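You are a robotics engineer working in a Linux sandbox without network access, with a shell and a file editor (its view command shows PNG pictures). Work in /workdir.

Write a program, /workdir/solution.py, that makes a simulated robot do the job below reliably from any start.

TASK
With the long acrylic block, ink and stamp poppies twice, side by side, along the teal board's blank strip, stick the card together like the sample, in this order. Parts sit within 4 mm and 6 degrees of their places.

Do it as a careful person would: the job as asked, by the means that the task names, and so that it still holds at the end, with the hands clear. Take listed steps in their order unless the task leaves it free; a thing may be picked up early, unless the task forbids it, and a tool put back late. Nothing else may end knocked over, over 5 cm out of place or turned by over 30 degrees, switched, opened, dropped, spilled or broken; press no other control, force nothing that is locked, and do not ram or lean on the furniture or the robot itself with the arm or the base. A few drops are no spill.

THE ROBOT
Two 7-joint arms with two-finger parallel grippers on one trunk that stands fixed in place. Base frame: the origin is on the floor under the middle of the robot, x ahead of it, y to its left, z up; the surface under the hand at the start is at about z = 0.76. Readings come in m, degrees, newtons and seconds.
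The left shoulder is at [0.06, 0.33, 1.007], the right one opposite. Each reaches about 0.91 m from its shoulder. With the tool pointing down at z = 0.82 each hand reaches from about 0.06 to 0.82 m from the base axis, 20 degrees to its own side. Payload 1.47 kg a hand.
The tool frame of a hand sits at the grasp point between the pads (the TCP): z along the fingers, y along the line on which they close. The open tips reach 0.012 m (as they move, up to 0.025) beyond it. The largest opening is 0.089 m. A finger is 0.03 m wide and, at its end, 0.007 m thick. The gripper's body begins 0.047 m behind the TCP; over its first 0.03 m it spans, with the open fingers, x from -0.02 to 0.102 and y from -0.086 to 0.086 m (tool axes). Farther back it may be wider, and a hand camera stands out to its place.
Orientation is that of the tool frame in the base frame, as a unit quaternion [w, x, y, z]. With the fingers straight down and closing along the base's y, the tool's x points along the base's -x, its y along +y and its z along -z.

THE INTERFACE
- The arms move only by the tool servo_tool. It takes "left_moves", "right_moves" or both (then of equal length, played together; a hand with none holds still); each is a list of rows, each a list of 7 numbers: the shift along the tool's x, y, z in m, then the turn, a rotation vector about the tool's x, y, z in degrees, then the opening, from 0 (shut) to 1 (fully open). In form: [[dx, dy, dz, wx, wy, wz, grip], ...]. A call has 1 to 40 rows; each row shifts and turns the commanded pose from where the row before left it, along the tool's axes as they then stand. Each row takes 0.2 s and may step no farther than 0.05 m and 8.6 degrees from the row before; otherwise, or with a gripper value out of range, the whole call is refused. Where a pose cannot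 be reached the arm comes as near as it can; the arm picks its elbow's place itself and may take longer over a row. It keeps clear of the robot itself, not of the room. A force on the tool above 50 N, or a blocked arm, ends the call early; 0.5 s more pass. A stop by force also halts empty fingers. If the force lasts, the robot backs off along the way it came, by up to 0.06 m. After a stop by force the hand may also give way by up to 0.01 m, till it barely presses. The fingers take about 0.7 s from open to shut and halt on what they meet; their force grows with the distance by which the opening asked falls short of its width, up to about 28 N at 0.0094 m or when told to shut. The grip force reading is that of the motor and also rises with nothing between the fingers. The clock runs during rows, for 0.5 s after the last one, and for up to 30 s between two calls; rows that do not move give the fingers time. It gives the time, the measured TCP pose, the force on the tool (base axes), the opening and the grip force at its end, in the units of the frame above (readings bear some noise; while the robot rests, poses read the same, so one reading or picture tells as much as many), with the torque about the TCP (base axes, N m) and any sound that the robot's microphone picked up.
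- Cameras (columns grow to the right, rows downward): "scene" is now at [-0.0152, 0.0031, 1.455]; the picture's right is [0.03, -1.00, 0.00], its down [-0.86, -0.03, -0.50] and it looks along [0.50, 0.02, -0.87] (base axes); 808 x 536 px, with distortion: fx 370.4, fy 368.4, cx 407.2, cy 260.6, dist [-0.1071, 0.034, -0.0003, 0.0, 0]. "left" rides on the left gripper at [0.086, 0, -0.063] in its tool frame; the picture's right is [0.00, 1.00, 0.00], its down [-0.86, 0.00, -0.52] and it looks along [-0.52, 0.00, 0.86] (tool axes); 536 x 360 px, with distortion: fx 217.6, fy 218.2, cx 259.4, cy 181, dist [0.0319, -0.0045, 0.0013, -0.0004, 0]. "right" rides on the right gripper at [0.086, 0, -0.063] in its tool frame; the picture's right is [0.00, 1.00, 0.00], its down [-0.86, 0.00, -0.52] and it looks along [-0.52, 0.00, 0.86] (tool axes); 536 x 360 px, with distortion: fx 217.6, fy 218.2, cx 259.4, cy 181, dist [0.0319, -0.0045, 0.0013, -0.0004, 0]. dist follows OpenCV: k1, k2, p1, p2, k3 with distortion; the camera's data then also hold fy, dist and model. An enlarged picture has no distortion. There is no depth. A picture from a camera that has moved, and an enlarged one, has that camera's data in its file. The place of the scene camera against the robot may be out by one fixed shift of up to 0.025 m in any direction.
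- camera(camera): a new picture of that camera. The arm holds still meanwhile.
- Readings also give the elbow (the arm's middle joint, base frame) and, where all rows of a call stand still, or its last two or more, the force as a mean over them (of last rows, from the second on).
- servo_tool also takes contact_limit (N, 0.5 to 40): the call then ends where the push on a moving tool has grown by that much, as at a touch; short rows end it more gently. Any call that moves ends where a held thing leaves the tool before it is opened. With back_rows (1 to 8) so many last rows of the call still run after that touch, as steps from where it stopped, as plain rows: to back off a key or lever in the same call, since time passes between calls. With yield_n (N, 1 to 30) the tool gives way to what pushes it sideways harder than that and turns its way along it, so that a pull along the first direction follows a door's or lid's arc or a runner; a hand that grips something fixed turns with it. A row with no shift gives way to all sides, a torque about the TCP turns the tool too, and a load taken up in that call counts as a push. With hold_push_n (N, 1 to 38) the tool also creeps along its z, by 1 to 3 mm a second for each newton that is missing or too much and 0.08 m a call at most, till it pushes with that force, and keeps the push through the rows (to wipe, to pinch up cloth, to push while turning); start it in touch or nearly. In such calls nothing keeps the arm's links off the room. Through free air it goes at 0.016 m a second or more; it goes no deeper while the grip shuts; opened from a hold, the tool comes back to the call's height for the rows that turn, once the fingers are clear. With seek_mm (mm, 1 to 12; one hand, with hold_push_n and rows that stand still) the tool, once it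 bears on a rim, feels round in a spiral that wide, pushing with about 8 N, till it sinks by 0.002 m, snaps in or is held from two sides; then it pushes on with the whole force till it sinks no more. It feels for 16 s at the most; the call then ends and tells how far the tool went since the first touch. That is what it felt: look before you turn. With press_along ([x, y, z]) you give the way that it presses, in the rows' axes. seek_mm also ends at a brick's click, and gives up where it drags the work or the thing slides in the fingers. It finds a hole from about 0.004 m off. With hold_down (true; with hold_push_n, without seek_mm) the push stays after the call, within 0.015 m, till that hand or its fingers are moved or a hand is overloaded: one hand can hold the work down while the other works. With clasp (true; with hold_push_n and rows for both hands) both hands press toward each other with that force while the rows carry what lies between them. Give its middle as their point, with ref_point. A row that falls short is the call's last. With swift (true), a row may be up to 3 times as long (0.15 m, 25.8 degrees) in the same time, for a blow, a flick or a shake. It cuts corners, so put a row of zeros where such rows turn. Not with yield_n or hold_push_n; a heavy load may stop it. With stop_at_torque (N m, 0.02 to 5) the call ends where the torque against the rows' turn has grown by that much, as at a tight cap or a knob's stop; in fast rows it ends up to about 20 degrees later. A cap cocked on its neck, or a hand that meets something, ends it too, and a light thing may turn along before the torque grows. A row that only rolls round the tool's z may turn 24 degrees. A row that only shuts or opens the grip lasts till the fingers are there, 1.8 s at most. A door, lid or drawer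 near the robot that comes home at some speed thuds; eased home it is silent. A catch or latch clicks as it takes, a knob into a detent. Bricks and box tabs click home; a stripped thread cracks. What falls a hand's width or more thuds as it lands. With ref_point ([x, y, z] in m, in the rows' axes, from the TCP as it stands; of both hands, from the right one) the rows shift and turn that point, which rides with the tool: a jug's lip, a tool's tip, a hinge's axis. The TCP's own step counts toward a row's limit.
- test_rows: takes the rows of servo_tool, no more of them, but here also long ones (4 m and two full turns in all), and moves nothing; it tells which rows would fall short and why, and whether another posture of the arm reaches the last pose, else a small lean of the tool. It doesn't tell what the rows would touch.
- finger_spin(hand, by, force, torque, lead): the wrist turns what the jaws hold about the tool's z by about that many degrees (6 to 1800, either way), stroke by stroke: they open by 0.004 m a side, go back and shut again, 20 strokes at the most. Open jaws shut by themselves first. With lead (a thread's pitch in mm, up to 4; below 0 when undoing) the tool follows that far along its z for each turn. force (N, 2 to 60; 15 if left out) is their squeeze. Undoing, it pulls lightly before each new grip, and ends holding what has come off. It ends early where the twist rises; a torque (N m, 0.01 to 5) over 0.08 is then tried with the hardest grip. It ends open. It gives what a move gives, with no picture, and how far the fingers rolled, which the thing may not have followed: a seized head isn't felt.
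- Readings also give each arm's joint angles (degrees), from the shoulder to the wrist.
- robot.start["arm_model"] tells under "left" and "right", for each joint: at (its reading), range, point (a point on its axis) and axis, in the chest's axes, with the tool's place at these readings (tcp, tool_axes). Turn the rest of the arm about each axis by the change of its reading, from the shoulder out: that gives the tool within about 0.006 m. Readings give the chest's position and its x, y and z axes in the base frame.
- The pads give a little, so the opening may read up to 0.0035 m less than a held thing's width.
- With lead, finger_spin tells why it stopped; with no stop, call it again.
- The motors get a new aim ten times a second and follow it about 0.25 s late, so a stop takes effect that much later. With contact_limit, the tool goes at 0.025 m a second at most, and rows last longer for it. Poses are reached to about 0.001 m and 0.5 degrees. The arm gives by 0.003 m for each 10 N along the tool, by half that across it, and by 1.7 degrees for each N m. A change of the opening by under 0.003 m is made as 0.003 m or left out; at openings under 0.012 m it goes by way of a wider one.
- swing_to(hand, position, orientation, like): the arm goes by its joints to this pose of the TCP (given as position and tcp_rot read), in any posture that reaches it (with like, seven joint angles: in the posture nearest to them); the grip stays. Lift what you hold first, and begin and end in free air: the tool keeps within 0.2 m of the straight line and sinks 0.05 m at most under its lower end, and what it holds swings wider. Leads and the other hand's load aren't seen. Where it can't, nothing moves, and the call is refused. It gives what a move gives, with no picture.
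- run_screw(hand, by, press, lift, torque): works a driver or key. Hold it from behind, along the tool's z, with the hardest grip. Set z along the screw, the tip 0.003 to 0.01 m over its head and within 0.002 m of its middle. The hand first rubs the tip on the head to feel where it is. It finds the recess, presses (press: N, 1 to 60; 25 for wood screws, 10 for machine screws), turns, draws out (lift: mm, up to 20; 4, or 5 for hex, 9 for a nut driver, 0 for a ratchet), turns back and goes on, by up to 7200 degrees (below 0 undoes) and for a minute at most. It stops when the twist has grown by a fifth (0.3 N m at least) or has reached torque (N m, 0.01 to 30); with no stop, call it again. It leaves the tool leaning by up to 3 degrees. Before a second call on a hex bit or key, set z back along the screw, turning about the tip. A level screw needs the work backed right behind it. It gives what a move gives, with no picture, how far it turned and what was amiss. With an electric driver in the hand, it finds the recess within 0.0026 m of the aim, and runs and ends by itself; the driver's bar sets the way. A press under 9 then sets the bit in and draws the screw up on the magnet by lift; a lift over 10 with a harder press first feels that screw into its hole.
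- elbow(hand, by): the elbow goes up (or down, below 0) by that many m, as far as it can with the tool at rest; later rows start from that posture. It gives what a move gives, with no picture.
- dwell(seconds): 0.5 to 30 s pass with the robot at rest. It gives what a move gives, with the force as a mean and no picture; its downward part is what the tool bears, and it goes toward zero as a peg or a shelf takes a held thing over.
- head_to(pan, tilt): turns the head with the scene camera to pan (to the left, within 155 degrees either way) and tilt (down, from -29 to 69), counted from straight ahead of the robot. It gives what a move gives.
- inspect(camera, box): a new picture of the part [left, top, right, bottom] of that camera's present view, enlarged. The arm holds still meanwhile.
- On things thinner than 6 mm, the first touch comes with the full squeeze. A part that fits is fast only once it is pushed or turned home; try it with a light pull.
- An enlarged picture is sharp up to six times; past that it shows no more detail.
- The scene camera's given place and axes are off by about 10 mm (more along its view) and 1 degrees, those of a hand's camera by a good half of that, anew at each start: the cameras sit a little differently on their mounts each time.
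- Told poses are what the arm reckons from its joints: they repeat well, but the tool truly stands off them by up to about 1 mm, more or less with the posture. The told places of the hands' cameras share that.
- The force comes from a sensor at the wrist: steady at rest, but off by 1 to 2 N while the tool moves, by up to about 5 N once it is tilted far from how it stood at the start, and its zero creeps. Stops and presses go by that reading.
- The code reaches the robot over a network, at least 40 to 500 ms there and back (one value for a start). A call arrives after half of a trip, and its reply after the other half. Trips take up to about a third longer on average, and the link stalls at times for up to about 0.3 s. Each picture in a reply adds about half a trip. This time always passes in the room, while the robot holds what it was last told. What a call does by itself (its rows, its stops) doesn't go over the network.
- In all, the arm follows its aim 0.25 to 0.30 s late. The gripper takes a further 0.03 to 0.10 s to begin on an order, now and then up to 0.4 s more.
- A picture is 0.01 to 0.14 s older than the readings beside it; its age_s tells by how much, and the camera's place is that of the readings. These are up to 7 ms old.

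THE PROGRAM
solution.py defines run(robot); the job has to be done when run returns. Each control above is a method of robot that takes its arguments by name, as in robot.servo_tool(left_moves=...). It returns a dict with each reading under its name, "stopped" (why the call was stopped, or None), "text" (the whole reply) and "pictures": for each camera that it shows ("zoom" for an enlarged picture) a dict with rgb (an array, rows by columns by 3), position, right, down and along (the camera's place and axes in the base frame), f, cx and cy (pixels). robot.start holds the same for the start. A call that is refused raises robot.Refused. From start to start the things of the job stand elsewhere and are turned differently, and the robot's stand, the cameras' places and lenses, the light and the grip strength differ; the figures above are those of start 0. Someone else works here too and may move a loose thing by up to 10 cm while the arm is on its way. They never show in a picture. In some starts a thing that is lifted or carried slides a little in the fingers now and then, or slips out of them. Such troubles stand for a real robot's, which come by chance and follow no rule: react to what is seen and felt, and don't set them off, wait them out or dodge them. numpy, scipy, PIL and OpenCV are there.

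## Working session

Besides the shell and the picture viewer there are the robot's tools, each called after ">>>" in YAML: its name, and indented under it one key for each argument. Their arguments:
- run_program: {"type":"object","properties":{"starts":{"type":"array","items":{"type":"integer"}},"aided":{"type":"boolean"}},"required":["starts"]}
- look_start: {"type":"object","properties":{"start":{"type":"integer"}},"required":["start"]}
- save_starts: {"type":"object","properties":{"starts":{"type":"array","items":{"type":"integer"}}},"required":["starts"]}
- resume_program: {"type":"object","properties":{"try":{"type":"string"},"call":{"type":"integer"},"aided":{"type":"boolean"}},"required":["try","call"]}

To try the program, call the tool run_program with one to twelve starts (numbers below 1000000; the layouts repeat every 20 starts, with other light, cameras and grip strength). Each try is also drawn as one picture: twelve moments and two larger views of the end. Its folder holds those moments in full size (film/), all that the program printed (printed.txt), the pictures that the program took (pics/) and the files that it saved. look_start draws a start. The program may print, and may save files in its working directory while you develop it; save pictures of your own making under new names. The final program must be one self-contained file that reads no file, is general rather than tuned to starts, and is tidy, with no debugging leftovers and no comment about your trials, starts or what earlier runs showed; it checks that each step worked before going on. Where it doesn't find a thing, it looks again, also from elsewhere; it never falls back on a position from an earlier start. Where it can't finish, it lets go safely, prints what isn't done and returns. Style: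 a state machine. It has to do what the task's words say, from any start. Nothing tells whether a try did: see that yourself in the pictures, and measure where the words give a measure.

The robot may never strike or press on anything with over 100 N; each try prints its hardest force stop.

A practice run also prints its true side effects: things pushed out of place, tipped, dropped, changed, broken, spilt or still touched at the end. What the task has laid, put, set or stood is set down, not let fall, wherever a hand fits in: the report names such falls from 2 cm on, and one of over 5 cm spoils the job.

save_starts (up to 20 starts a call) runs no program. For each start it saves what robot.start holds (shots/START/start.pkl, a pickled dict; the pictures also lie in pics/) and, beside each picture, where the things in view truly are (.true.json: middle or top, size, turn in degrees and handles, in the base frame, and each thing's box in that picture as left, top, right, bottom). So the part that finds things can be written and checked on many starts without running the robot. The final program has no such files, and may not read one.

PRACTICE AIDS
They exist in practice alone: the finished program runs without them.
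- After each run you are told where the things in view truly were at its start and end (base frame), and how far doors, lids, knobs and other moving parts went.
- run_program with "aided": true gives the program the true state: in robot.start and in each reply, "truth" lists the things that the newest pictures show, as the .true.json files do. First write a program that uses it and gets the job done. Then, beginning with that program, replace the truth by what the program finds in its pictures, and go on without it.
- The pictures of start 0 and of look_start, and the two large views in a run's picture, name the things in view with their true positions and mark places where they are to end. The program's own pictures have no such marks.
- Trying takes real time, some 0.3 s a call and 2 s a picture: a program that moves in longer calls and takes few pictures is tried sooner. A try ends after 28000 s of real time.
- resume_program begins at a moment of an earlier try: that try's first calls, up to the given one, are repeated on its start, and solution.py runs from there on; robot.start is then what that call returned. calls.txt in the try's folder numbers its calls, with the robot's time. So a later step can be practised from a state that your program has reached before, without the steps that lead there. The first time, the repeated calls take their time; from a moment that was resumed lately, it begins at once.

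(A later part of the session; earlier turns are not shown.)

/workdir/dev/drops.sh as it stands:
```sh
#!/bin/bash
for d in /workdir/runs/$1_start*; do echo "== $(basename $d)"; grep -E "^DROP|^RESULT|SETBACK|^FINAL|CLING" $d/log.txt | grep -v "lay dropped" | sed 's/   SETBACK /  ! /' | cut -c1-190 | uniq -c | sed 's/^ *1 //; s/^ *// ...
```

```bash
cd /workdir/runs; for d in $(ls -d 0[2-7]*_start*); do f=$d/log.txt; [ -f $f ] || continue; if grep -q "^DROP" $f; then continue; fi; n=$(grep -ciE "slipped out|left the tool" $f); if [ $n -gt 0 ]; then echo "$d: $(grep -iE 'slipped out|left the tool' $f | head -3 | cut -c1-130 | tr '\n' '|')"; fi; done; echo; ls -d 0*_start* | sed 's/_start.*//' | uniq -c | awk '{printf "%s:%s ", $2,$1}'; echo; cat ../dev/wrap.py
```

```text
020_start0:    STOP 196 stopped in row 7 (right hand): the held thing left the tool; the commanded pose is now the measured one|   SETBACK lay stopped in row 7 (right hand): the held thing left the tool; the commanded pose is now the measured one|
029_start12:    STOP 431 stopped in row 7 (left hand): the held thing left the tool; the commanded pose is now the measured one|   SETBACK lay stopped in row 7 (left hand): the held thing left the tool; the commanded pose is now the measured one|
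029_start2:    STOP 69 stopped in row 2 (right hand): the held thing left the tool; the commanded pose is now the measured one|   SETBACK pick stopped in row 2 (right hand): the held thing left the tool; the commanded pose is now the measured one|   STOP 389 stopped in row 6 (left hand): the held thing left the tool; the commanded pose is now the measured one|
038_start0:    STOP 562 stopped in row 3 (left hand): the held thing left the tool; the commanded pose is now the measured one|   SETBACK recover stopped in row 3 (left hand): the held thing left the tool; the commanded pose is now the measured one|
040_start0:    STOP 72 stopped in row 3 (right hand): the held thing left the tool; the commanded pose is now the measured one|   SETBACK ink stopped in row 3 (right hand): the held thing left the tool; the commanded pose is now the measured one|   STOP 73 stopped in row 1 (right hand): the held thing left the tool; the commanded pose is now the measured one|
040_start4:    STOP 162 stopped in row 15 (right hand): the held thing left the tool; the commanded pose is now the measured one|   SETBACK put_back stopped in row 15 (right hand): the held thing left the tool; the commanded pose is now the measured one|   SETBACK put_back the acrylic block slipped out|
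056_start10:    STOP 193 stopped in row 1 (right hand): the held thing left the tool; the commanded pose is now the measured one|   SETBACK put_back stopped in row 1 (right hand): the held thing left the tool; the commanded pose is now the measured one|   STOP 707 stopped in row 1 (left hand): the held thing left the tool; the commanded pose is now the measured one|
056_start9:    STOP 219 stopped in row 7 (right hand): the held thing left the tool; the commanded pose is now the measured one|   SETBACK lay stopped in row 7 (right hand): the held thing left the tool; the commanded pose is now the measured one|   STOP 220 stopped in row 1 (right hand): the held thing left the tool; the commanded pose is now the measured one|
067_start10:    STOP 398 stopped in row 4 (left hand): the held thing left the tool; the commanded pose is now the measured one|   SETBACK lay stopped in row 4 (left hand): the held thing left the tool; the commanded pose is now the measured one|

002:1 003:1 004:1 005:1 006:1 008:8 009:1 010:5 011:1 012:1 013:1 014:1 015:1 016:1 017:1 018:1 019:1 020:1 021:3 022:1 023:1 024:1 025:1 026:1 027:1 028:1 029:5 030:1 031:1 032:1 033:1 034:1 035:1 036:1 037:1 038:4 039:1 040:8 041:1 042:1 043:3 044:1 045:1 046:1 047:1 048:1 049:1 050:1 051:1 052:1 053:1 054:1 055:1 056:6 057:1 058:1 059:1 060:1 061:1 062:1 063:1 064:4 065:4 066:1 067:1 068:3 069:1 070:8 071:3 072:1 073:1 074:10 075:4 076:2 077:4 078:3 079:3 080:3 


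# ======== development wrapper
import time as _time, pickle as _pickle
_log = open('log.txt', 'w')
def _L(*a):
    print(*a, file=_log); _log.flush()
Pose.__repr__ = lambda s: f'({s.xy[0]*1000:.1f},{s.xy[1]*1000:.1f},{s.yaw:.1f})'
class _Spy:
    def __init__(s, robot):
        s._r = robot; s.start = robot.start; s.Refused = robot.Refused; s.n = 0; s.pics = 0; s.T = {}; s.clock = 0; s.note(robot.start)
    def note(s, r):
        seen = {}
        for t in r.get('truth', []) or []:
            if t['name'] == 'cream card base': s.card = t
            seen.setdefault(t['name'], []).append((*[round(v * 1000) for v in t['centre']], round(t.get('yaw') or 0), round(t.get('tilt') or 0)))
        for k, vs in seen.items():
            old = s.T.setdefault(k, [])
            for v in vs:
                if not any(np.abs(np.subtract(v, o)).max() < (1 if 'acrylic' not in k and 'pad' not in k else 3) for o in old[-6:]):
                    if any(w in k for w in ('acrylic','blank strip','border','banner','poppy c','paper poppy','easel','teal','cream')) or k=='black ink pad': _L(f'      true {k}: {v}')
                    old.append(v)
    def __getattr__(s, name):
        def call(**kw):
            r = getattr(s._r, name)(**kw); s.n += 1
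            s.clock = r.get('clock', s.clock)
            if name in ('camera', 'inspect'): s.pics += 1; _L(f'   pic {s.pics} call {s.n}')
            if r.get('stopped') and 'changed by' not in r['stopped']: _L('   STOP', s.n, r['stopped'])
            for l in r['text'].split('\n'):
                if 'sound' in l or 'heard' in l or 'microphone' in l: _L('   SOUND', l[:150])
            s.note(r); return r
        return call
def _trace(cls, name, before=None, after=None):
    f = getattr(cls, name)
    def g(self, *a, **k):
        if before: before(self, *a, **k)
        try: r = f(self, *a, **k)
        except Setback as e:
            if before: _L('   SETBACK', name, e)
            raise
        if after: after(self, r, *a, **k)
        return r
    setattr(cls, name, g)
for _s in State:
    if _s is not State.DONE:
        _trace(Job, _s.name.lower(), lambda j, _n=_s.name: _L(f'{_n} {j.to_do[0].name if j.to_do else ""} call {j.robot.n} t {j.robot.clock} cpu {_time.process_time():.0f}'))
_r1 = lambda v: np.round(v, 1).tolist()
_trace(Thing, 'find_in', None, lambda t, r, view, near, base, reach, turn: _L(f'   see {t.name} {r[0]} q {r[1]:.2f} near {near} base {base*1000:.1f}' + (f' card {t.hand.card.inverse()*r[0]}' if r[0] else '')))
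_trace(Hand, 'settle', None, lambda h, r, pose, z: _L(f'   settle off {_r1((h.position-lift(pose.xy,z))*1000)} yaw {h.pose.yaw-pose.yaw:.1f} n {h.robot.n} j7 {h.read("joint angles")[6]}'))
_trace(Hand, 'touch', None, lambda h, r, low: _L(f'   touch {r} at {_r1(h.position*1000)} tip {(h.position[2]-tip_reach(h.read("finger_gap")))*1000:.1f} low {low*1000:.1f} F {_r1(h.read("force")-h.tare)}'))
_trace(Hand, 'set_opening', None, lambda h, r, o: _L(f'   open {o*1000:.1f} gap {h.read("finger_gap")*1000:.1f} gf {h.read("grasp_force")} at {_r1(h.position*1000)} F {h.read("force").tolist()}'))
_trace(Job, 'calibrate_hand', None, lambda j, r, h: _L(f'   cal {h.side} {h.card} level {h.level*1000:.1f} fix {_r1(h.fix*1000)}'))
_held = lambda j, r, t=None: (t := t or j.block) and _L(f'   held {t.held} hang {t.hang*1000:.1f} gap {t.hand.read("finger_gap")*1000:.1f} gf {t.hand.read("grasp_force")}')
_trace(Job, 'measure_grip', None, _held); _trace(Job, 'watch_block', None, _held)
_trace(Job, 'aim_for', None, lambda j, r, t: _L(f'   aim {t.hand.card.inverse()*r}'))
_press = Hand.press
def _p(h, force, seconds, rest=0.0):
    send, p0, out = h.send, h.position, []
    def s2(rows, **k):
        r = send(rows, **k); out.append(f'{_r1((h.position-p0)*1000)}{_r1(h.read("force")-h.tare)}'); return r
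    h.send = s2
    try: _press(h, force, seconds, rest)
    finally: del h.send; _L('   press', len(out), ' '.join(out[-2:]).replace(', ', ','))
Hand.press = _p
_match = match
def match(view, pattern, near, z, reach, turn):
    r = _match(view, pattern, near, z, reach, turn)
    if pattern.colour in (pale, teal) or pattern.least == 0.4: _L(f'   match {pattern.colour.__name__} {r[0]} rel {near.inverse()*r[0]} q {r[1]:.2f}')
    if turn == 0 and reach < MM: _L(f'   lift {z*1000:.1f} q {r[1]:.2f}')
    return r
_trace(Job, 'stays_behind', None, lambda j, r, p, m: r or _L('   CLING'))
_trace(Hand, 'dab', None, lambda h, r, f: _L(f'   dab {r} tip {(h.position[2]-tip_reach(0))*1000:.1f} {h.reading["text"][:200]!r}'))
def _final(job, robot):
    if 'truth' not in robot.start: return
    r = job.robot.camera(camera='scene'); c = job.robot.card; card = Pose(c['centre'][:2], c['yaw'] + 90); out = []
    goals = {'blank strip': [(13.5, 0)], 'red dotted border': [(47.5, 0), (-20.5, 0)], 'green banner': [(-40, 32)], 'red paper poppy': [(-40, -21)],
             'orange paper poppy': [(-40, -52)], 'black poppy centre': [(-40, -21), (-40, -52)]}
    for t in r['truth']:
        if t['name'] in goals:
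            p = card.local(t['centre'][:2]) * 1000; g = min(goals[t['name']], key=lambda g: np.linalg.norm(p - g))
            out.append(f"{t['name'].split()[0][:3]}{t['name'].split()[-1][:3]} {p[0]-g[0]:.0f},{p[1]-g[1]:.0f},{t['yaw']-c['yaw']:.0f},z{t['centre'][2]*1000-772:.0f}")
    _L('FINAL card', c['centre'], c['yaw'], '|', ' | '.join(out))
def run(robot):
    job = Job(_Spy(robot))
    try: job.run()
    finally:
        try: _final(job, robot)
        except Exception as e: _L('no final', repr(e))
        _L('END', job.robot.n, job.robot.pics, job.robot.clock)
        _pickle.dump({h.side: (h.fix, h.level, h.card and (h.card.xy, h.card.yaw)) for h in (job.left, job.right)}, open('cal.pkl', 'wb'))
_fit = fit_card
def fit_card(view, near):
    r = _fit(view, near); _L(f'   cardfit {r} rel {r and near.inverse()*r}'); return r
_find = Job.find
def _f(j):
    r = _find(j); t = j.thing
    if t.place is not None and t.base < STAND_Z - MM:
        o = [j.seen_by(t.hand, p).at(p.outline) for p in j.parts if p.stuck and p is not t and p is not t.beneath and not p.beneath]
        _L(f'   LAID {t.name} pressed {t.stuck} err {(t.hand.card*t.place).inverse()*t.pose} gap {clearance(t.pose.at(t.outline), o)*1000:.1f}')
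    return r
Job.find = _f
_shift = Hand.shift
def _sh(h, by, **k):
    r = _shift(h, by, **k)
    if k.get('contact_limit') == 3.0: _L(f'   sweep {_r1(np.asarray(by)*1000)} stop {r} at {_r1(h.card.local(h.position[:2])*1000)} z {h.position[2]*1000-25.3:.1f} F {_r1(h.push)}')
    return r
Hand.shift = _sh
def _bonds(j):
    h = j.left; out = []
    names = {'strip': 'blank strip', 'lower border': 'red dotted border', 'banner': 'green banner', 'red poppy': 'red paper poppy', 'orange poppy': 'orange paper poppy'}
    def rel(p):
        T = j.robot._r.camera(camera='left')['truth']; c = [t for t in T if t['name'] == 'cream card base'][0]; card = Pose(c['centre'][:2], c['yaw'] + 90)
        qs = [card.local(t['centre'][:2]) for t in T if t['name'] == names.get(p.name, 'black poppy centre')]
        return min(qs, key=lambda q: np.linalg.norm(q - p.place.xy)) * 1000 if qs else np.full(2, np.nan)
    h.fly(h.card * spot(-30, 0, 90), 0.83, 0)
    for p in (j.parts[6], j.parts[7], j.parts[5], j.parts[3], j.parts[4], j.parts[1], j.parts[0]):
        if not p.stuck: continue
        j.to_do = [p]; p.hand = h if p.hand is h else p.hand
        pose = j.seen_by(h, p); R = rot2(h.card.yaw)
        if p.slack >= 40: start, d = pose.xy + R @ (-3 * MM * (p.slack > 40), 87 * MM), -R[:, 1]
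        else: start, d = pose.xy + R @ (-(p.width / 2 + 8.5 * MM), 0), R[:, 0]
        h.rise_to(0.815); h.move((Pose(start, h.yaw), 0.815)); a = rel(p)
        h.settle(Pose(start, h.yaw), p.base + p.thickness + 4 * MM + tip_reach(0)); hit = h.touch(p.base + 1.2 * MM + tip_reach(0)); F = []
        h.shift(lift(1.5 * MM * d, 0))
        for k in range(18 * (not hit)):
            h.shift(lift(0.35 * MM * d, 0)); F.append(round(float(-h.push[:2] @ d), 1))
            if F[-1] > 0.8: break
        h.shift(lift(-3 * MM * d, 0)); h.rise_to(0.815); b = rel(p)
        out.append(f"{p.name[:3]}{'C' if p.beneath else ''} {'HIT' if hit else 'ok' if F[-1] > 0.8 else 'FREE'} {len(F)} {max(F, default=0)} d{np.linalg.norm(b - a):.0f}")
    j.to_do = []; _L('BONDS', ' | '.join(out)); h.park()
BOND_TEST = False
_final0 = _final
def _final(job, robot):
    _final0(job, robot)
    if BOND_TEST and 'truth' in robot.start: _bonds(job)
```

```bash
cd /workdir; dev/drops.sh 077 | head -120; cat dev/exp35.py
```

```text
== 077_start1
DROP strip at (17.4,-25.3,0.0)
RESULT strip ok picks 2 nudges 0 err (0.4,-0.1,-0.5)
DROP lower border at (17.6,-34.3,-0.0)
! pick the fingers missed the lower border
! recover the right arm fell short
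5   ! pick the fingers missed the lower border
RESULT lower border FAILED picks 8 nudges 0 at (-138.6,-1.4,0.1) base 760.0
DROP upper border at (80.0,-6.1,-0.0)
! find stopped in row 3 (right hand): the force on the tool passed its limit at 50 N (the readings are from after the stop); the commanded pose is now the measured one
! find the right arm fell short
! pick the right arm fell short
! pick stopped in row 1 (right hand): the held thing left the tool; the commanded pose is now the measured one
4   ! pick the fingers landed on something at the upper border
RESULT upper border FAILED picks 7 nudges 0 at (320.9,167.9,7.6) base 760.0
DROP orange poppy at (-26.2,-52.0,0.0)
8   ! recover the orange poppy is nowhere in sight
RESULT orange poppy FAILED picks 1 nudges 0 at (-25.7,-52.7,-0.1) base 778.8
DROP red poppy at (17.0,53.1,0.0)
! pick the fingers missed the red poppy
! pick stopped in row 1 (left hand): the force on the tool passed its limit at 99 N (the readings are from after the stop); the commanded pose is now the measured one
! pick the fingers landed on something at the red poppy
RESULT red poppy ok picks 5 nudges 7 err (-0.9,-0.4,0.9)
! find stopped in row 3 (left hand): the force on the tool passed its limit at 50 N (the readings are from after the stop); the commanded pose is now the measured one
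3   ! find stopped in row 4 (left hand): the force on the tool passed its limit at 50 N (the readings are from after the stop); the commanded pose is now the measured one
DROP banner at (-36.5,32.0,0.0)
! pick stopped in row 1 (left hand): the held thing left the tool; the commanded pose is now the measured one
RESULT banner ok picks 2 nudges 2 err (3.8,-0.4,-1.2)
DROP red poppy's centre at (17.4,22.6,-0.0)
7   ! pick the fingers missed the red poppy's centre
RESULT red poppy's centre FAILED picks 8 nudges 0 at (13.2,27.0,-0.4) base 775.0
FINAL card [0.15, -0.139, 0.741] -90.0 | blastr 1,0,0,z-29 | redbor -38,2,0,z-31 | redbor 118,-7,-5,z0 | greban 168,-13,0,z8 | redpop 166,-13,1,z8 | orapop 77,1,5,z-27 | blacen 166,368,0,z9 
== 077_start13
DROP strip at (16.9,-20.3,0.0)
8   ! lay the card is not in sight
RESULT strip FAILED picks 2 nudges 0 at (-14.1,-43.3,-2.1) base 772.6
9   ! find the lower border is not seen clearly
RESULT lower border FAILED picks 0 nudges 0 at (37.7,-191.2,-2.4) base 778.8
9   ! find the upper border is not seen clearly
RESULT upper border FAILED picks 0 nudges 0 at (76.0,-162.2,-2.3) base 778.8
DROP orange poppy at (4.7,-52.0,0.0)
RESULT orange poppy ok picks 2 nudges 0 err (0.7,0.9,1.0)
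DROP red poppy at (9.2,-21.0,0.0)
8   ! lay the card is not in sight
RESULT red poppy FAILED picks 2 nudges 0 at (9.6,-20.2,1.1) base 772.6
DROP banner at (17.2,43.5,-0.0)
8   ! find the card is not in sight
RESULT banner FAILED picks 1 nudges 0 at (16.7,42.8,-1.3) base 772.6
DROP orange poppy's centre at (13.0,-52.0,0.0)
8   ! find the card is not in sight
RESULT orange poppy's centre FAILED picks 1 nudges 0 at (26.1,-54.1,-0.0) base 772.6
FINAL card [0.232, 0.027, 0.913] -56.0 | blastr -216,-511,-34,z285 | redbor -29,-300,-34,z8 | redbor 5,-324,-34,z8 | greban 145,-107,-35,z0 | orapop 140,-26,-64,z-771 | blacen 193,76,-34,z9 
== 077_start18
DROP strip at (17.0,-10.4,0.0)
RESULT strip ok picks 2 nudges 0 err (-0.4,-0.0,-0.4)
DROP lower border at (18.0,-21.0,0.0)
RESULT lower border ok picks 2 nudges 0 err (-1.8,-0.2,-0.9)
DROP upper border at (21.0,-0.0,0.0)
! pick the fingers missed the upper border
! pick stopped in row 1 (right hand): the held thing left the tool; the commanded pose is now the measured one
! pick the fingers missed the upper border
RESULT upper border ok picks 5 nudges 0 err (0.8,-1.2,-0.8)
DROP orange poppy at (1.6,-52.0,0.0)
7   ! pick the fingers missed the orange poppy
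RESULT orange poppy FAILED picks 8 nudges 0 at (1.1,-59.3,25.7) base 775.0
DROP red poppy at (-20.3,-21.0,0.0)
8   ! find the red poppy is not seen clearly
RESULT red poppy FAILED picks 2 nudges 2 at (41.4,-45.5,2.7) base 772.6
! pick the fingers landed on something at the banner
DROP banner at (11.6,32.0,0.0)
! pick stopped in row 1 (left hand): the held thing left the tool; the commanded pose is now the measured one
5   ! pick the fingers missed the banner
RESULT banner FAILED picks 8 nudges 0 at (16.9,29.1,0.1) base 775.0
FINAL card [0.443, 0.01, 0.772] -90.0 | blastr -37,22,-1,z2 | redbor 42,142,186,z4 | redbor 1,-1,-1,z2 | greban 58,-1,-1,z2 | redpop 108,186,166,z0 | orapop 42,-9,27,z2 | blacen 25,219,0,z9 
== 077_start6
DROP strip at (18.6,-43.1,0.0)
RESULT strip ok picks 2 nudges 0 err (-0.5,-2.3,-0.2)
DROP lower border at (5.6,-0.0,0.0)
RESULT lower border ok picks 2 nudges 0 err (-1.5,0.1,0.2)
DROP upper border at (18.9,-13.0,-0.0)
RESULT upper border ok picks 2 nudges 0 err (0.8,-1.4,-0.4)
DROP orange poppy at (19.0,-52.0,0.0)
RESULT orange poppy ok picks 2 nudges 0 err (-1.8,1.3,-0.4)
DROP red poppy at (-0.0,-21.0,0.0)
7   ! pick the fingers missed the red poppy
RESULT red poppy FAILED picks 8 nudges 0 at (-1.5,-22.4,1.7) base 775.0
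DROP banner at (18.2,35.2,0.0)
5   ! pick the fingers landed on something at the banner
RESULT banner FAILED picks 8 nudges 11 at (-35.5,33.3,0.6) base 775.0
DROP orange poppy's centre at (-3.7,-52.0,0.0)
2    CLING
! wipe_off the fingertips met nothing at the orange poppy's centre
5   ! pick the fingers missed the orange poppy's centre
! find the orange poppy's centre is not seen clearly
! find the orange poppy's centre is nowhere in sight
RESULT orange poppy's centre FAILED picks 7 nudges 0 at (190.6,364.4,-0.1) base 778.8
FINAL card [0.295, 0.009, 0.772] -90.0 | blastr -30,8,3,z4 | redbor 3,2,1,z2 | redbor 8,-3,3,z7 | greban 0,-1,5,z6 | orapop -1,1,-1,z2 | blacen 24,220,0,z9 | blacen 112,503,93,z277

out = open('exp.txt', 'w')
def log(*a): print(*a, file=out, flush=True)
class P:
    def __init__(s, robot):
        s.robot = robot; s.j = j = Job(robot); j.survey(); j.calibrate(); j.to_do.pop(0); j.prints = 2; j.strip.pattern.colour = lambda rgb: white(rgb)
        j.locate(j.strip); j.pick(); j.lay(); j.stays_behind = lambda *a: True; j.press()
        s.seen = {}
    def look(s, h):
        T = s.robot.camera(camera=h.side)['truth']
        for t in T: s.seen.setdefault(t['name'], []).append(t)
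        return T
    def truth(s, h, name, xy):
        ts = [t for t in s.look(h) if t['name'] == name] or s.seen[name][-1:]
        return min(ts, key=lambda t: np.linalg.norm(np.array(t['centre'][:2]) - xy))
    def strip(s): return np.array(s.seen['blank strip'][-1]['centre']) * 1000
    def put(s, part, ab):
        j, h = s.j, part.hand; j.to_do = [part]; j.other_hand().park(); j.locate(part); j.pick(); s.home = h.card * spot(*ab)
        j.carry(part, s.home); h.touch(CARD_Z + part.depth - 3 * MM); j.release(part, CARD_Z + PAPER)
    def trial(s, part, name, label, sink=1.8, lean=12, wide=12, back=10.4, slide=0, twist=0):
        j, h = s.j, part.hand
        t = s.truth(h, name, part.pose.xy); z0 = t['centre'][2]; s0 = s.strip()
        if abs(t.get('tilt') or 0) > 20 or z0 > 0.779 or np.linalg.norm(t['centre'][:2] - s.home.xy) > 0.02: log('tumbled', t['centre']); return False
        part.pose = Pose(t['centre'][:2], t['yaw'] + 90).turned_towards(0, part.symmetry); pose = part.pose * spot(0, 0, 90 * h.sign + 18 * (part.symmetry == 72)); top = CARD_Z + 2 * PAPER + tip_reach(part.width)
        h.fly(pose, top + 0.02, part.width + wide * MM); h.settle(pose * Pose((-back * MM * bool(lean), 0)), top + 7 * MM)
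        if lean: h.lean((0, lean))
        h.touch(top - 7 * MM); zt = h.position[2]; text = f'F0 {h.push[2]:.1f}'; stage = 'close'
        try:
            h.shift((0, 0, tip_reach(part.width) - tip_reach(h.opening) - sink * MM)); h.set_opening(part.width - 4 * MM); text += f' F1 {h.push[2]:.1f}'
            if not h.holding: raise Setback('')
            s.look(h); stage = 'free'
            if slide or twist:
                h.shift((0, 0, (sink + 0.8) * MM))
                if slide: h.shift(lift(rot2(h.yaw) @ (slide * MM, 0), 0)); text += f' Fs {np.hypot(*h.push[:2]):.1f}'
                if twist: p = h.pose; z = h.aim[2]; h.move((Pose(h.aim[:2], h.yaw + twist), z), (Pose(h.aim[:2], h.yaw), z))
                h.shift((0, 0, 5 * MM))
            else: h.shift((0, 0, (sink + 6) * MM))
            t = s.truth(h, name, h.position[:2]); text += f" gap {h.read('finger_gap')*1000:.1f} gf {h.read('grasp_force')} up {(t['centre'][2]-z0)*1000:.0f} t{t['tilt']:.0f} strip {np.round(s.strip()-s0)}"
            if s.strip()[2] - s0[2] > 1.5:
                text += ' CLING'; h.touch(h.aim[2] - 10 * MM); raise Setback('')
            d = np.array((0, 0.04, 0))
            for stage, by in (('lift', (0, 0, 2 * MM)), ('go', d), ('back', -d), ('home', lift(s.home.xy - part.pose.xy - rot2(h.yaw) @ (slide * MM, 0), 0))):
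                h.shift(by)
                if not h.holding: raise Setback('')
            h.touch(h.aim[2] - 12 * MM); ok = 'OK  '
        except Setback as e: ok = 'LOST ' + stage
        with suppress(Setback): h.set_opening(part.width + 10 * MM)
        for _ in range(2):
            with suppress(Setback): h.rise_to(0.82)
        part.pose = s.home; s.look(h); log(name[:8], label, ok, text, '->', np.round(s.strip() - s0)); return np.abs(s.strip() - s0).max() < 4
def run(robot):
    x = P(robot)
    for k, name, ab in ((4, 'red paper poppy', (13, 40)), (5, 'green banner', (13, -25))):
        part = x.j.parts[k]; x.put(part, ab)
        for label, kw in 3 * (('slide', dict(slide=4)), ('twist', dict(twist=10)), ('s0slide', dict(sink=0, slide=4)), ('s2.7', dict(sink=2.7)), ('s1.8', {})):
            if not x.trial(part, name, label, **kw): break
    x.j.left.park()
```

```bash
cd /workdir/runs; for d in 029_start12 056_start9 056_start10 067_start10; do echo "=== $d"; grep -n -B14 -A16 -E "STOP.*left the tool" $d/log.txt | grep -vE "pic [0-9]+ call|settle off" | cut -c1-170 | tail -60; grep -E "^FINAL" $d/log.txt | cut -c1-250; cat $d/printed.txt | tail -3; done
```

```text
=== 029_start12
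558-   see red poppy (343.5,258.5,-0.7) q 0.97 near (343.2,258.2,0.1) base 778.8 card (48.2,198.3,-0.8)
559-PICK red poppy call 421 t 621.8 cpu 39
561-   touch False at [344.4, 257.8, 804.0] tip 778.8 low 804.0 F [-0.3, 0.1, 0.1]
562-      true red paper poppy: (344, 258, 780, -90, 0)
563-   open 21.3 gap 25.2 gf 18.4 at [344.7, 258.0, 803.8] F [0.3, 0.2, 0.3]
564-      true red paper poppy: (343, 258, 789, -90, 0)
566-      true red paper poppy: (344, 258, 789, -90, 0)
567-   see red poppy (344.1,258.0,0.4) q 0.90 near (342.3,258.8,-0.7) base 787.8 card (48.9,197.8,0.3)
568-   held (-0.3,-0.6,-88.6) hang 25.0 gap 25.2 gf 18.7
569-LAY red poppy call 430 t 632.5 cpu 39
570-   aim (-41.2,-21.0,0.0)
571:   STOP 431 stopped in row 7 (left hand): the held thing left the tool; the commanded pose is now the measured one
572-      true red paper poppy: (311, 209, 772, -44, 0)
573-   SETBACK lay stopped in row 7 (left hand): the held thing left the tool; the commanded pose is now the measured one
574-RECOVER red poppy call 431 t 635.3 cpu 39
576-   see red poppy (311.9,218.4,-26.2) q 0.96 near (313.1,142.3,0.6) base 760.0 card (16.6,158.3,-26.4)
577-   see red poppy (311.8,208.2,-25.4) q 0.94 near (313.1,142.3,0.6) base 772.6 card (16.5,148.1,-25.5)
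578-   see red poppy (311.7,203.4,-25.4) q 0.90 near (313.1,142.3,0.6) base 778.8 card (16.4,143.3,-25.5)
581-   see red poppy (313.9,212.4,-25.4) q 0.95 near (311.9,218.4,-26.2) base 760.0 card (18.6,152.3,-25.5)
582-   see red poppy (315.1,214.9,-26.2) q 0.96 near (311.9,218.4,-26.2) base 760.0 card (19.8,154.8,-26.4)
583-   see red poppy (311.8,209.4,-26.1) q 0.97 near (311.9,218.4,-26.2) base 771.0 card (16.5,149.3,-26.2)
584-   see red poppy (311.9,209.5,-26.1) q 0.97 near (311.9,218.4,-26.2) base 771.0 card (16.5,149.4,-26.2)
585-   see red poppy (311.5,208.8,-25.5) q 0.96 near (311.9,218.4,-26.2) base 772.6 card (16.2,148.7,-25.7)
586-   see red poppy (311.4,208.7,-26.1) q 0.96 near (311.9,218.4,-26.2) base 772.6 card (16.1,148.6,-26.2)
587-   see red poppy (311.1,208.2,-25.2) q 0.94 near (311.9,218.4,-26.2) base 775.0 card (15.8,148.1,-25.4)
FINAL card [0.295, 0.06, 0.772] -90.0 | blastr 1,0,0,z2 | redbor -1,-1,0,z2 | redbor 1,0,0,z2 | greban 148,128,0,z8 | redpop 55,172,46,z0 | orapop -1,0,0,z2 | blacen 24,219,0,z9 | blacen 24,147,0,z9
pick: the fingers missed the red poppy
pick: the fingers missed the red poppy
Not done: the red poppy is not stuck on; the banner is not stuck on; the orange poppy's centre is not stuck on; the red poppy's centre is not stuck on.
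=== 056_start9
198-FIND strip call 208 t 234.3 cpu 28
200-   see strip (288.1,-14.0,-0.5) q 0.90 near (288.1,-12.3,-0.5) base 778.8 card (-7.1,-172.9,0.0)
201-   match inked (288.1,20.1,-0.9) rel (-0.3,0.6,-0.4) q 0.81
202-   match inked (287.5,-46.0,-1.1) rel (-0.3,1.5,-0.6) q 0.81
203-PICK strip call 211 t 238.9 cpu 29
205-   touch False at [288.0, -13.3, 795.2] tip 775.6 low 795.2 F [0.0, 0.1, -0.1]
206-   open 53.0 gap 57.2 gf 13.1 at [287.5, -13.2, 795.4] F [-2.1, -0.7, 1.4]
208-   see strip (288.1,-13.8,-0.5) q 0.94 near (287.5,-13.2,-0.3) base 778.8 card (-7.2,-172.7,-0.1)
209-   held (0.6,0.6,90.0) hang 16.6 gap 57.2 gf 13.1
210-      true blank strip: (288, -13, 795, -90, 0)
211-LAY strip call 218 t 246.1 cpu 30
212:   STOP 219 stopped in row 7 (right hand): the held thing left the tool; the commanded pose is now the measured one
213-      true blank strip: (314, 161, 774, -91, 0)
214-   SETBACK lay stopped in row 7 (right hand): the held thing left the tool; the commanded pose is now the measured one
215-RECOVER strip call 219 t 248.4 cpu 30
216:   STOP 220 stopped in row 1 (right hand): the held thing left the tool; the commanded pose is now the measured one
217-   SETBACK recover stopped in row 1 (right hand): the held thing left the tool; the commanded pose is now the measured one
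218-RECOVER strip call 220 t 249.3 cpu 30
220-   see strip None q 0.63 near (315.8,158.6,-0.5) base 760.0
221-   see strip (315.0,158.9,-1.0) q 0.94 near (315.8,158.6,-0.5) base 772.6 card (18.3,0.3,-0.5)
222-   see strip (315.3,161.8,-1.0) q 0.80 near (315.8,158.6,-0.5) base 778.8 card (18.6,3.1,-0.5)
225-   see strip None q 0.52 near (315.0,158.9,-1.0) base 760.0
226-   see strip None q 0.53 near (315.0,158.9,-1.0) base 760.0
227-   see strip (315.0,158.5,-1.0) q 0.95 near (315.0,158.9,-1.0) base 771.0 card (18.3,-0.2,-0.5)
228-   see strip (314.7,158.1,-1.0) q 0.94 near (315.0,158.9,-1.0) base 771.0 card (18.0,-0.5,-0.5)
229-   see strip (315.0,158.9,-1.0) q 0.96 near (315.0,158.9,-1.0) base 772.6 card (18.3,0.3,-0.5)
230-   see strip (314.7,158.9,-1.0) q 0.95 near (315.0,158.9,-1.0) base 772.6 card (18.0,0.3,-0.5)
231-   see strip (315.0,159.7,-1.0) q 0.90 near (315.0,158.9,-1.0) base 775.0 card (18.3,1.1,-0.5)
232-   see strip (314.8,160.4,-1.0) q 0.90 near (315.0,158.9,-1.0) base 775.0 card (18.1,1.7,-0.5)
FINAL card [0.296, 0.16, 0.772] -90.0 | blastr 2,1,0,z2 | redbor 1,0,0,z2 | redbor 3,0,-1,z2 | greban 0,2,0,z2 | redpop -1,1,0,z2 | orapop 0,1,-1,z2 | blacen 0,-1,0,z5 | blacen 0,-0,-4,z5
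lay: stopped in row 7 (right hand): the held thing left the tool; the commanded pose is now the measured one
recover: stopped in row 1 (right hand): the held thing left the tool; the commanded pose is now the measured one
The card is stamped and stuck together.
=== 056_start10
166-      true long acrylic block: (490, -378, 806, -90, 0)
169-   see strip (315.4,-197.0,-0.4) q 0.85 near (335.2,-212.2,0.2) base 778.8 card (-30.4,-157.8,-0.8)
170-   match inked (315.1,-229.9,-0.8) rel (0.0,0.6,-0.4) q 0.76
171-PUT_BACK acrylic block call 188 t 215.9 cpu 23
172-      true long acrylic block: (539, -441, 807, 20, 0)
174-   held (0.1,-1.3,270.5) hang 36.4 gap 58.8 gf 27.7
175-      true long acrylic block: (539, -443, 789, 20, 0)
178-      true long acrylic block: (538, -441, 776, 21, 11)
179-   held (0.3,-2.0,270.6) hang 54.4 gap 58.8 gf 27.9
180:   STOP 193 stopped in row 1 (right hand): the held thing left the tool; the commanded pose is now the measured one
181-      true long acrylic block: (539, -443, 772, 21, 0)
182-   SETBACK put_back stopped in row 1 (right hand): the held thing left the tool; the commanded pose is now the measured one
183-RECOVER acrylic block call 193 t 229.7 cpu 30
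185-   see acrylic block (538.0,-442.4,111.7) q 0.75 near (537.8,-441.8,110.7) base 760.0 card (190.7,-404.5,111.3)
186-   see acrylic block (537.8,-436.0,112.2) q 0.60 near (537.8,-441.8,110.7) base 772.6 card (190.6,-398.1,111.9)
187-   see acrylic block (537.8,-432.7,112.8) q 0.49 near (537.8,-441.8,110.7) base 778.8 card (190.5,-394.8,112.5)
190-   see acrylic block (537.6,-442.2,111.7) q 0.75 near (538.0,-442.4,111.7) base 760.0 card (190.3,-404.3,111.3)
191-   see acrylic block (538.1,-442.7,111.7) q 0.75 near (538.0,-442.4,111.7) base 760.0 card (190.8,-404.8,111.3)
192-   see acrylic block (541.2,-440.0,111.7) q 0.53 near (538.0,-442.4,111.7) base 771.0 card (194.0,-402.1,111.3)
193-   see acrylic block (543.7,-439.5,111.7) q 0.55 near (538.0,-442.4,111.7) base 771.0 card (196.4,-401.7,111.3)
194-   see acrylic block (541.8,-439.7,112.7) q 0.49 near (538.0,-442.4,111.7) base 772.6 card (194.5,-401.8,112.3)
195-   see acrylic block (544.5,-439.1,111.7) q 0.50 near (538.0,-442.4,111.7) base 772.6 card (197.2,-401.3,111.3)
196-   see acrylic block None q 0.42 near (538.0,-442.4,111.7) base 775.0
--
897-   see red poppy (417.7,-51.0,-5.1) q 0.95 near (303.2,192.9,-1.3) base 772.6 card (73.5,-12.3,-4.7)
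900-   see red poppy (417.4,-51.7,-15.4) q 0.86 near (503.2,-307.1,-1.3) base 772.6 card (73.3,-13.0,-15.0)
903-   see red poppy (417.8,-50.5,7.7) q 0.94 near (503.2,192.9,-1.3) base 772.6 card (73.7,-11.7,8.1)
904-   SETBACK recover the red poppy is nowhere in sight
905-FINISH red poppy call 703 t 738.5 cpu 65
907-FINAL card [0.344, -0.04, 0.773] -90.0 | blastr 1,1,2,z3 | redbor -1,0,2,z3 | redbor 1,2,2,z3 | greban 149,128,0,z8 | redpop 65,561,0,z283 | orapop 0,1,-2,z2 | blacen
908-      true red paper poppy: (314, -39, 801, -91, 0)
909-      true red paper poppy: (282, -90, 791, -92, 0)
910:   STOP 707 stopped in row 1 (left hand): the held thing left the tool; the commanded pose is now the measured one
911-      true red paper poppy: (282, -89, 774, -92, 18)
912-      true cream card base: (344, -39, 773, -90, 1)
913-no final Setback('stopped in row 1 (left hand): the held thing left the tool; the commanded pose is now the measured one')
914-END 707 231 748.5
FINAL card [0.344, -0.04, 0.773] -90.0 | blastr 1,1,2,z3 | redbor -1,0,2,z3 | redbor 1,2,2,z3 | greban 149,128,0,z8 | redpop 65,561,0,z283 | orapop 0,1,-2,z2 | blacen 25,219,0,z9 | blacen 25,147,0,z9
recover: the red poppy is nowhere in sight
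recover: the red poppy is nowhere in sight
Not done: the red poppy is not stuck on; the banner is not stuck on; the orange poppy's centre is not stuck on; the red poppy's centre is not stuck on.
=== 067_start10
319-   see orange poppy's centre (327.2,87.9,-0.2) q 0.85 near (327.4,87.3,-0.2) base 778.8 card (-16.3,126.6,0.0)
320-PICK orange poppy's centre call 391 t 731.5 cpu 13
322-   touch False at [327.0, 87.5, 804.1] tip 778.2 low 803.7 F [-0.2, 0.3, 0.0]
323-      true red dotted border: (320, -40, 774, -91, 0)
324-      true black poppy centre: (327, 158, 781, -90, 0)
325-      true black poppy centre: (327, 86, 781, -90, 1)
326-      true teal layout board: (383, -40, 769, -90, 0)
327-   open 8.0 gap 12.0 gf 18.1 at [327.0, 87.6, 804.2] F [0.0, 0.3, 0.1]
329-   see orange poppy's centre (326.4,87.6,-0.3) q 0.86 near (327.0,87.6,-0.3) base 778.8 card (-17.0,126.3,-0.1)
330-   held (0.0,0.6,-90.0) hang 25.4 gap 12.0 gf 18.1
331-      true black poppy centre: (327, 86, 791, -90, 1)
332-LAY orange poppy's centre call 397 t 736.8 cpu 13
333:   STOP 398 stopped in row 4 (left hand): the held thing left the tool; the commanded pose is now the measured one
334-      true black poppy centre: (347, 87, 773, -90, 0)
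335-   SETBACK lay stopped in row 4 (left hand): the held thing left the tool; the commanded pose is now the measured one
336-RECOVER orange poppy's centre call 398 t 738.0 cpu 13
338-   see orange poppy's centre (346.1,96.3,-0.3) q 0.76 near (360.5,35.3,-0.3) base 760.0 card (2.6,135.1,-0.1)
339-   see orange poppy's centre (346.7,87.2,-0.3) q 0.71 near (360.5,35.3,-0.3) base 772.6 card (3.3,126.0,-0.1)
340-   see orange poppy's centre (347.0,82.7,-0.3) q 0.68 near (360.5,35.3,-0.3) base 778.8 card (3.6,121.5,-0.1)
343-   see orange poppy's centre (341.9,87.0,-0.3) q 0.78 near (346.1,96.3,-0.3) base 760.0 card (-1.5,125.7,-0.1)
344-   see orange poppy's centre (339.4,86.7,-0.3) q 0.76 near (346.1,96.3,-0.3) base 760.0 card (-4.0,125.5,-0.1)
345-   see orange poppy's centre (346.1,88.5,-0.3) q 0.76 near (346.1,96.3,-0.3) base 771.0 card (2.6,127.3,-0.1)
346-   see orange poppy's centre (346.1,89.0,-0.3) q 0.79 near (346.1,96.3,-0.3) base 771.0 card (2.6,127.8,-0.1)
347-   see orange poppy's centre (346.7,88.8,-0.3) q 0.76 near (346.1,96.3,-0.3) base 772.6 card (3.2,127.6,-0.1)
348-   see orange poppy's centre (347.0,89.4,-0.3) q 0.78 near (346.1,96.3,-0.3) base 772.6 card (3.5,128.2,-0.1)
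349-   see orange poppy's centre (347.6,89.1,-0.3) q 0.75 near (346.1,96.3,-0.3) base 775.0 card (4.1,127.9,-0.1)
FINAL card [0.343, -0.04, 0.772] -90.0 | blastr 0,0,-1,z2 | redbor -3,-1,-1,z2 | redbor 2,0,-1,z2 | greban -0,0,1,z2 | redpop -1,0,-2,z2 | orapop -2,-1,-2,z2 | blacen -1,1,0,z5 | blacen -0,0,0,z5
lay: stopped in row 4 (left hand): the held thing left the tool; the commanded pose is now the measured one
The card is stamped and stuck together.
```

```bash
cd /workdir/runs; awk '/^DROP red poppy at/{f=1} f{print} /^RESULT red poppy/{exit}' 077_start6/log.txt | grep -vE "pic [0-9]+ call|^   see .* base (760|771|778)" | cut -c1-170 | head -90; echo ======; awk '/^DROP orange poppy at/{f=1} f{print} /^RESULT orange poppy/{exit}' 077_start18/log.txt | grep -vE "pic [0-9]+ call|^   see " | cut -c1-170 | head -50
```

```text
DROP red poppy at (-0.0,-21.0,0.0)
   SETBACK lay dropped
RECOVER red poppy call 535 t 671.5 cpu 61
   see red poppy (296.6,-11.9,1.3) q 0.97 near (296.6,-11.3,0.4) base 772.6 card (0.5,-21.2,1.1)
   see red poppy (297.0,-12.8,1.3) q 0.96 near (296.6,-11.9,1.3) base 775.0 card (0.8,-22.1,1.1)
   see red poppy (297.2,-13.4,1.3) q 0.96 near (296.6,-11.9,1.3) base 775.0 card (1.1,-22.7,1.1)
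   see red poppy (298.0,-14.8,0.6) q 0.90 near (296.6,-11.9,1.3) base 781.2 card (1.8,-24.0,0.4)
   see red poppy (298.5,-16.7,1.7) q 0.91 near (296.6,-11.9,1.3) base 781.2 card (2.3,-26.0,1.5)
FIND red poppy call 544 t 680.7 cpu 62
   see red poppy (296.1,-13.5,1.3) q 0.96 near (297.2,-13.4,1.3) base 775.0 card (-0.1,-22.7,1.1)
   cardfit (296.2,9.3,0.3) rel (0.1,-0.0,0.1)
   LAID red poppy pressed False err (39.8,-1.7,1.0) gap -27.9
PICK red poppy call 547 t 685.1 cpu 62
   settle off [0.5, -0.5, -0.3] yaw -0.3 n 552 j7 -48.6
      true orange paper poppy: (254, -42, 774, -91, 0)
   touch True at [295.0, -19.4, 803.0] tip 777.7 low 796.9 F [-0.5, 0.0, 1.3]
      true orange paper poppy: (255, -41, 774, -91, 0)
      true blank strip: (340, 23, 774, -90, 0)
      true red dotted border: (344, 10, 776, -90, 0)
      true red paper poppy: (295, -11, 774, -89, 0)
   open 20.0 gap 19.9 gf 0.0 at [296.5, -19.2, 803.6] F [1.4, -0.8, 3.3]
   SETBACK pick the fingers missed the red poppy
RECOVER red poppy call 556 t 694.8 cpu 62
   see red poppy (296.3,-11.3,2.1) q 0.97 near (296.1,-13.5,1.3) base 772.6 card (-0.0,-20.6,1.8)
   see red poppy (295.2,-12.0,1.3) q 0.96 near (296.3,-11.3,2.1) base 775.0 card (-1.1,-21.2,1.0)
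   see red poppy (295.1,-12.0,1.3) q 0.96 near (296.3,-11.3,2.1) base 775.0 card (-1.2,-21.2,1.0)
   see red poppy (293.5,-13.4,1.1) q 0.90 near (296.3,-11.3,2.1) base 781.2 card (-2.8,-22.7,0.8)
   see red poppy (292.3,-14.5,1.7) q 0.91 near (296.3,-11.3,2.1) base 781.2 card (-4.1,-23.8,1.4)
FIND red poppy call 566 t 706.2 cpu 63
   see red poppy (296.9,-12.7,1.9) q 0.95 near (295.1,-12.0,1.3) base 775.0 card (0.6,-22.0,1.7)
   cardfit (296.3,9.8,0.2) rel (0.1,0.6,-0.0)
   LAID red poppy pressed False err (40.6,-1.6,1.7) gap -28.3
PICK red poppy call 569 t 711.5 cpu 63
   settle off [0.1, -0.2, 0.1] yaw -0.2 n 572 j7 -10.6
      true red dotted border: (274, 10, 774, -90, 0)
   touch True at [298.7, -17.9, 803.1] tip 777.8 low 796.9 F [-0.1, 0.4, 1.0]
      true red dotted border: (277, 11, 773, -90, 2)
      true red dotted border: (345, 10, 776, -89, 0)
   open 20.0 gap 21.3 gf 2.8 at [298.6, -17.7, 803.1] F [0.1, -0.1, 2.4]
   SETBACK pick the fingers missed the red poppy
RECOVER red poppy call 576 t 719.5 cpu 63
      true red dotted border: (277, 11, 774, -90, 0)
   see red poppy (296.9,-11.6,1.9) q 0.82 near (296.9,-12.7,1.9) base 772.6 card (0.5,-21.4,1.7)
   see red poppy (296.3,-11.9,1.9) q 0.83 near (296.4,-5.0,1.9) base 775.0 card (-0.1,-21.8,1.7)
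   see red poppy (295.2,-12.5,1.9) q 0.83 near (296.4,-5.0,1.9) base 775.0 card (-1.2,-22.4,1.7)
   see red poppy (294.6,-13.3,1.3) q 0.72 near (296.4,-5.0,1.9) base 781.2 card (-1.8,-23.2,1.0)
   see red poppy (292.4,-14.9,2.5) q 0.72 near (296.4,-5.0,1.9) base 781.2 card (-4.0,-24.7,2.3)
FIND red poppy call 588 t 737.9 cpu 64
   see red poppy (295.8,-12.9,1.9) q 0.85 near (295.2,-12.5,1.9) base 775.0 card (-0.6,-22.7,1.7)
   cardfit (296.8,9.4,0.3) rel (0.5,-0.5,0.0)
   LAID red poppy pressed False err (38.9,-1.2,1.7) gap -27.0
PICK red poppy call 590 t 739.9 cpu 64
   settle off [0.1, -0.3, -0.0] yaw 0.1 n 595 j7 -82.9
   touch True at [292.0, -16.6, 802.8] tip 777.5 low 796.9 F [0.1, 0.0, 0.5]
      true red paper poppy: (296, -11, 774, -89, 1)
      true orange paper poppy: (255, -42, 774, -91, 0)
      true cream card base: (296, 9, 772, -90, 0)
   open 20.0 gap 20.3 gf 1.2 at [291.7, -16.2, 802.9] F [-1.0, 0.8, 4.1]
   SETBACK pick the fingers missed the red poppy
RECOVER red poppy call 599 t 749.8 cpu 65
   see red poppy (296.6,-11.9,3.6) q 0.86 near (295.8,-12.9,1.9) base 772.6 card (-0.3,-21.3,3.3)
   see red poppy (296.1,-10.6,1.8) q 0.84 near (296.8,-5.3,1.9) base 775.0 card (-0.7,-19.9,1.5)
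   see red poppy (295.7,-9.9,1.9) q 0.85 near (296.8,-5.3,1.9) base 775.0 card (-1.2,-19.2,1.7)
   see red poppy (295.2,-8.0,2.9) q 0.72 near (296.8,-5.3,1.9) base 781.2 card (-1.7,-17.4,2.6)
   see red poppy (294.2,-5.9,2.6) q 0.74 near (296.8,-5.3,1.9) base 781.2 card (-2.7,-15.2,2.4)
FIND red poppy call 612 t 772.8 cpu 65
   see red poppy (296.3,-9.9,1.1) q 0.84 near (295.7,-9.9,1.9) base 775.0 card (-0.6,-19.2,0.8)
   cardfit (296.2,8.9,0.1) rel (-0.6,-0.4,-0.2)
   LAID red poppy pressed False err (40.0,2.2,1.0) gap -28.2
PICK red poppy call 615 t 777.2 cpu 66
   settle off [-0.2, 0.3, -0.1] yaw 0.2 n 620 j7 129.7
   touch True at [297.1, -4.4, 803.0] tip 777.7 low 796.9 F [-0.4, 0.2, 1.0]
      true red dotted border: (277, 11, 774, -89, 0)
   open 20.0 gap 19.9 gf 0.3 at [296.6, -5.6, 803.4] F [-1.8, 0.6, 3.6]
   SETBACK pick the fingers missed the red poppy
RECOVER red poppy call 624 t 786.8 cpu 66
   see red poppy (297.3,-11.8,1.4) q 0.87 near (296.3,-9.9,1.1) base 772.6 card (1.1,-20.8,1.2)
   see red poppy (296.0,-11.2,2.1) q 0.84 near (297.0,-5.5,1.3) base 775.0 card (-0.2,-20.1,2.0)
   see red poppy (296.0,-10.0,1.3) q 0.84 near (297.0,-5.5,1.3) base 775.0 card (-0.3,-18.9,1.2)
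   see red poppy (295.3,-8.5,1.7) q 0.73 near (297.0,-5.5,1.3) base 781.2 card (-1.0,-17.5,1.6)
   see red poppy (294.7,-6.1,2.0) q 0.74 near (297.0,-5.5,1.3) base 781.2 card (-1.6,-15.0,1.9)
FIND red poppy call 637 t 812.6 cpu 67
   see red poppy (296.0,-10.3,1.3) q 0.85 near (296.0,-10.0,1.3) base 775.0 card (-0.2,-19.2,1.2)
   cardfit (296.5,8.9,0.2) rel (0.3,-0.1,0.0)
   LAID red poppy pressed False err (39.5,1.9,1.1) gap -27.6
PICK red poppy call 640 t 816.0 cpu 67
   settle off [-0.4, 0.2, 0.2] yaw 0.1 n 644 j7 166.3
   touch True at [293.5, -5.1, 803.1] tip 777.8 low 796.9 F [-0.4, 0.2, 1.6]
      true red dotted border: (278, 11, 774, -89, 1)
   open 20.0 gap 19.9 gf 0.3 at [293.6, -5.7, 803.4] F [-0.6, -0.3, 3.3]
======
DROP orange poppy at (1.6,-52.0,0.0)
   SETBACK lay dropped
RECOVER orange poppy call 632 t 758.1 cpu 74
FIND orange poppy call 641 t 766.5 cpu 75
   cardfit None rel None
   match pale (442.4,10.6,-0.1) rel (-0.6,0.5,0.1) q 0.82
   match pale (442.9,10.6,0.2) rel (0.5,0.0,0.3) q 0.81
   cardfit (443.0,10.4,-0.2) rel (0.1,-0.1,-0.5)
   LAID orange poppy pressed False err (42.1,-0.9,-1.9) gap -25.2
PICK orange poppy call 649 t 774.8 cpu 76
   settle off [-0.0, -0.6, -0.1] yaw 0.1 n 654 j7 -35.4
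      true orange paper poppy: (445, -42, 775, -93, 9)
   touch True at [447.2, -47.4, 805.1] tip 779.8 low 796.9 F [0.1, 0.4, 0.8]
      true red dotted border: (421, 11, 776, -91, 0)
      true orange paper poppy: (442, -44, 776, -84, 14)
   open 20.0 gap 20.0 gf 0.8 at [445.9, -48.4, 804.9] F [-0.9, -0.4, 2.9]
   SETBACK pick the fingers missed the orange poppy
RECOVER orange poppy call 658 t 784.7 cpu 76
      true red dotted border: (492, 9, 774, -91, 0)
      true orange paper poppy: (442, -43, 775, -84, 8)
FIND orange poppy call 668 t 795.1 cpu 77
   cardfit (443.2,10.3,-0.1) rel (0.2,-0.1,0.1)
   LAID orange poppy pressed False err (38.6,-1.8,5.4) gap -23.8
PICK orange poppy call 671 t 799.0 cpu 77
   settle off [-0.1, -0.2, -0.1] yaw -0.2 n 676 j7 -60.1
      true orange paper poppy: (442, -43, 775, -84, 7)
   touch True at [440.7, -48.8, 805.4] tip 780.1 low 796.9 F [-0.2, 0.8, 0.7]
      true orange paper poppy: (444, -44, 775, -84, 9)
   open 20.0 gap 20.0 gf 0.6 at [440.6, -49.0, 804.6] F [-0.3, -0.1, 2.7]
   SETBACK pick the fingers missed the orange poppy
RECOVER orange poppy call 680 t 807.8 cpu 77
      true orange paper poppy: (443, -43, 775, -83, 8)
FIND orange poppy call 692 t 826.7 cpu 78
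   cardfit (442.7,11.0,0.3) rel (-0.5,0.7,0.4)
   LAID orange poppy pressed False err (39.0,-2.1,3.7) gap -23.9
PICK orange poppy call 694 t 828.6 cpu 78
   settle off [-0.4, -0.1, 0.1] yaw 0.3 n 699 j7 -92.9
      true orange paper poppy: (443, -43, 775, -83, 7)
   touch True at [439.1, -46.2, 803.7] tip 778.4 low 796.9 F [0.6, -0.3, 0.6]
      true red dotted border: (491, 9, 774, -91, 0)
      true orange paper poppy: (443, -44, 775, -83, 7)
      true orange paper poppy: (443, -45, 776, -82, 11)
   open 20.0 gap 20.4 gf 1.3 at [438.8, -45.9, 803.4] F [-0.3, 1.1, 2.8]
   SETBACK pick the fingers missed the orange poppy
RECOVER orange poppy call 703 t 838.9 cpu 78
      true orange paper poppy: (442, -44, 775, -81, 8)
FIND orange poppy call 715 t 859.0 cpu 79
   cardfit None rel None
   match pale (442.9,10.0,0.2) rel (0.1,-1.0,-0.1) q 0.83
   match pale (443.4,10.0,0.0) rel (0.5,-0.0,-0.1) q 0.82
```

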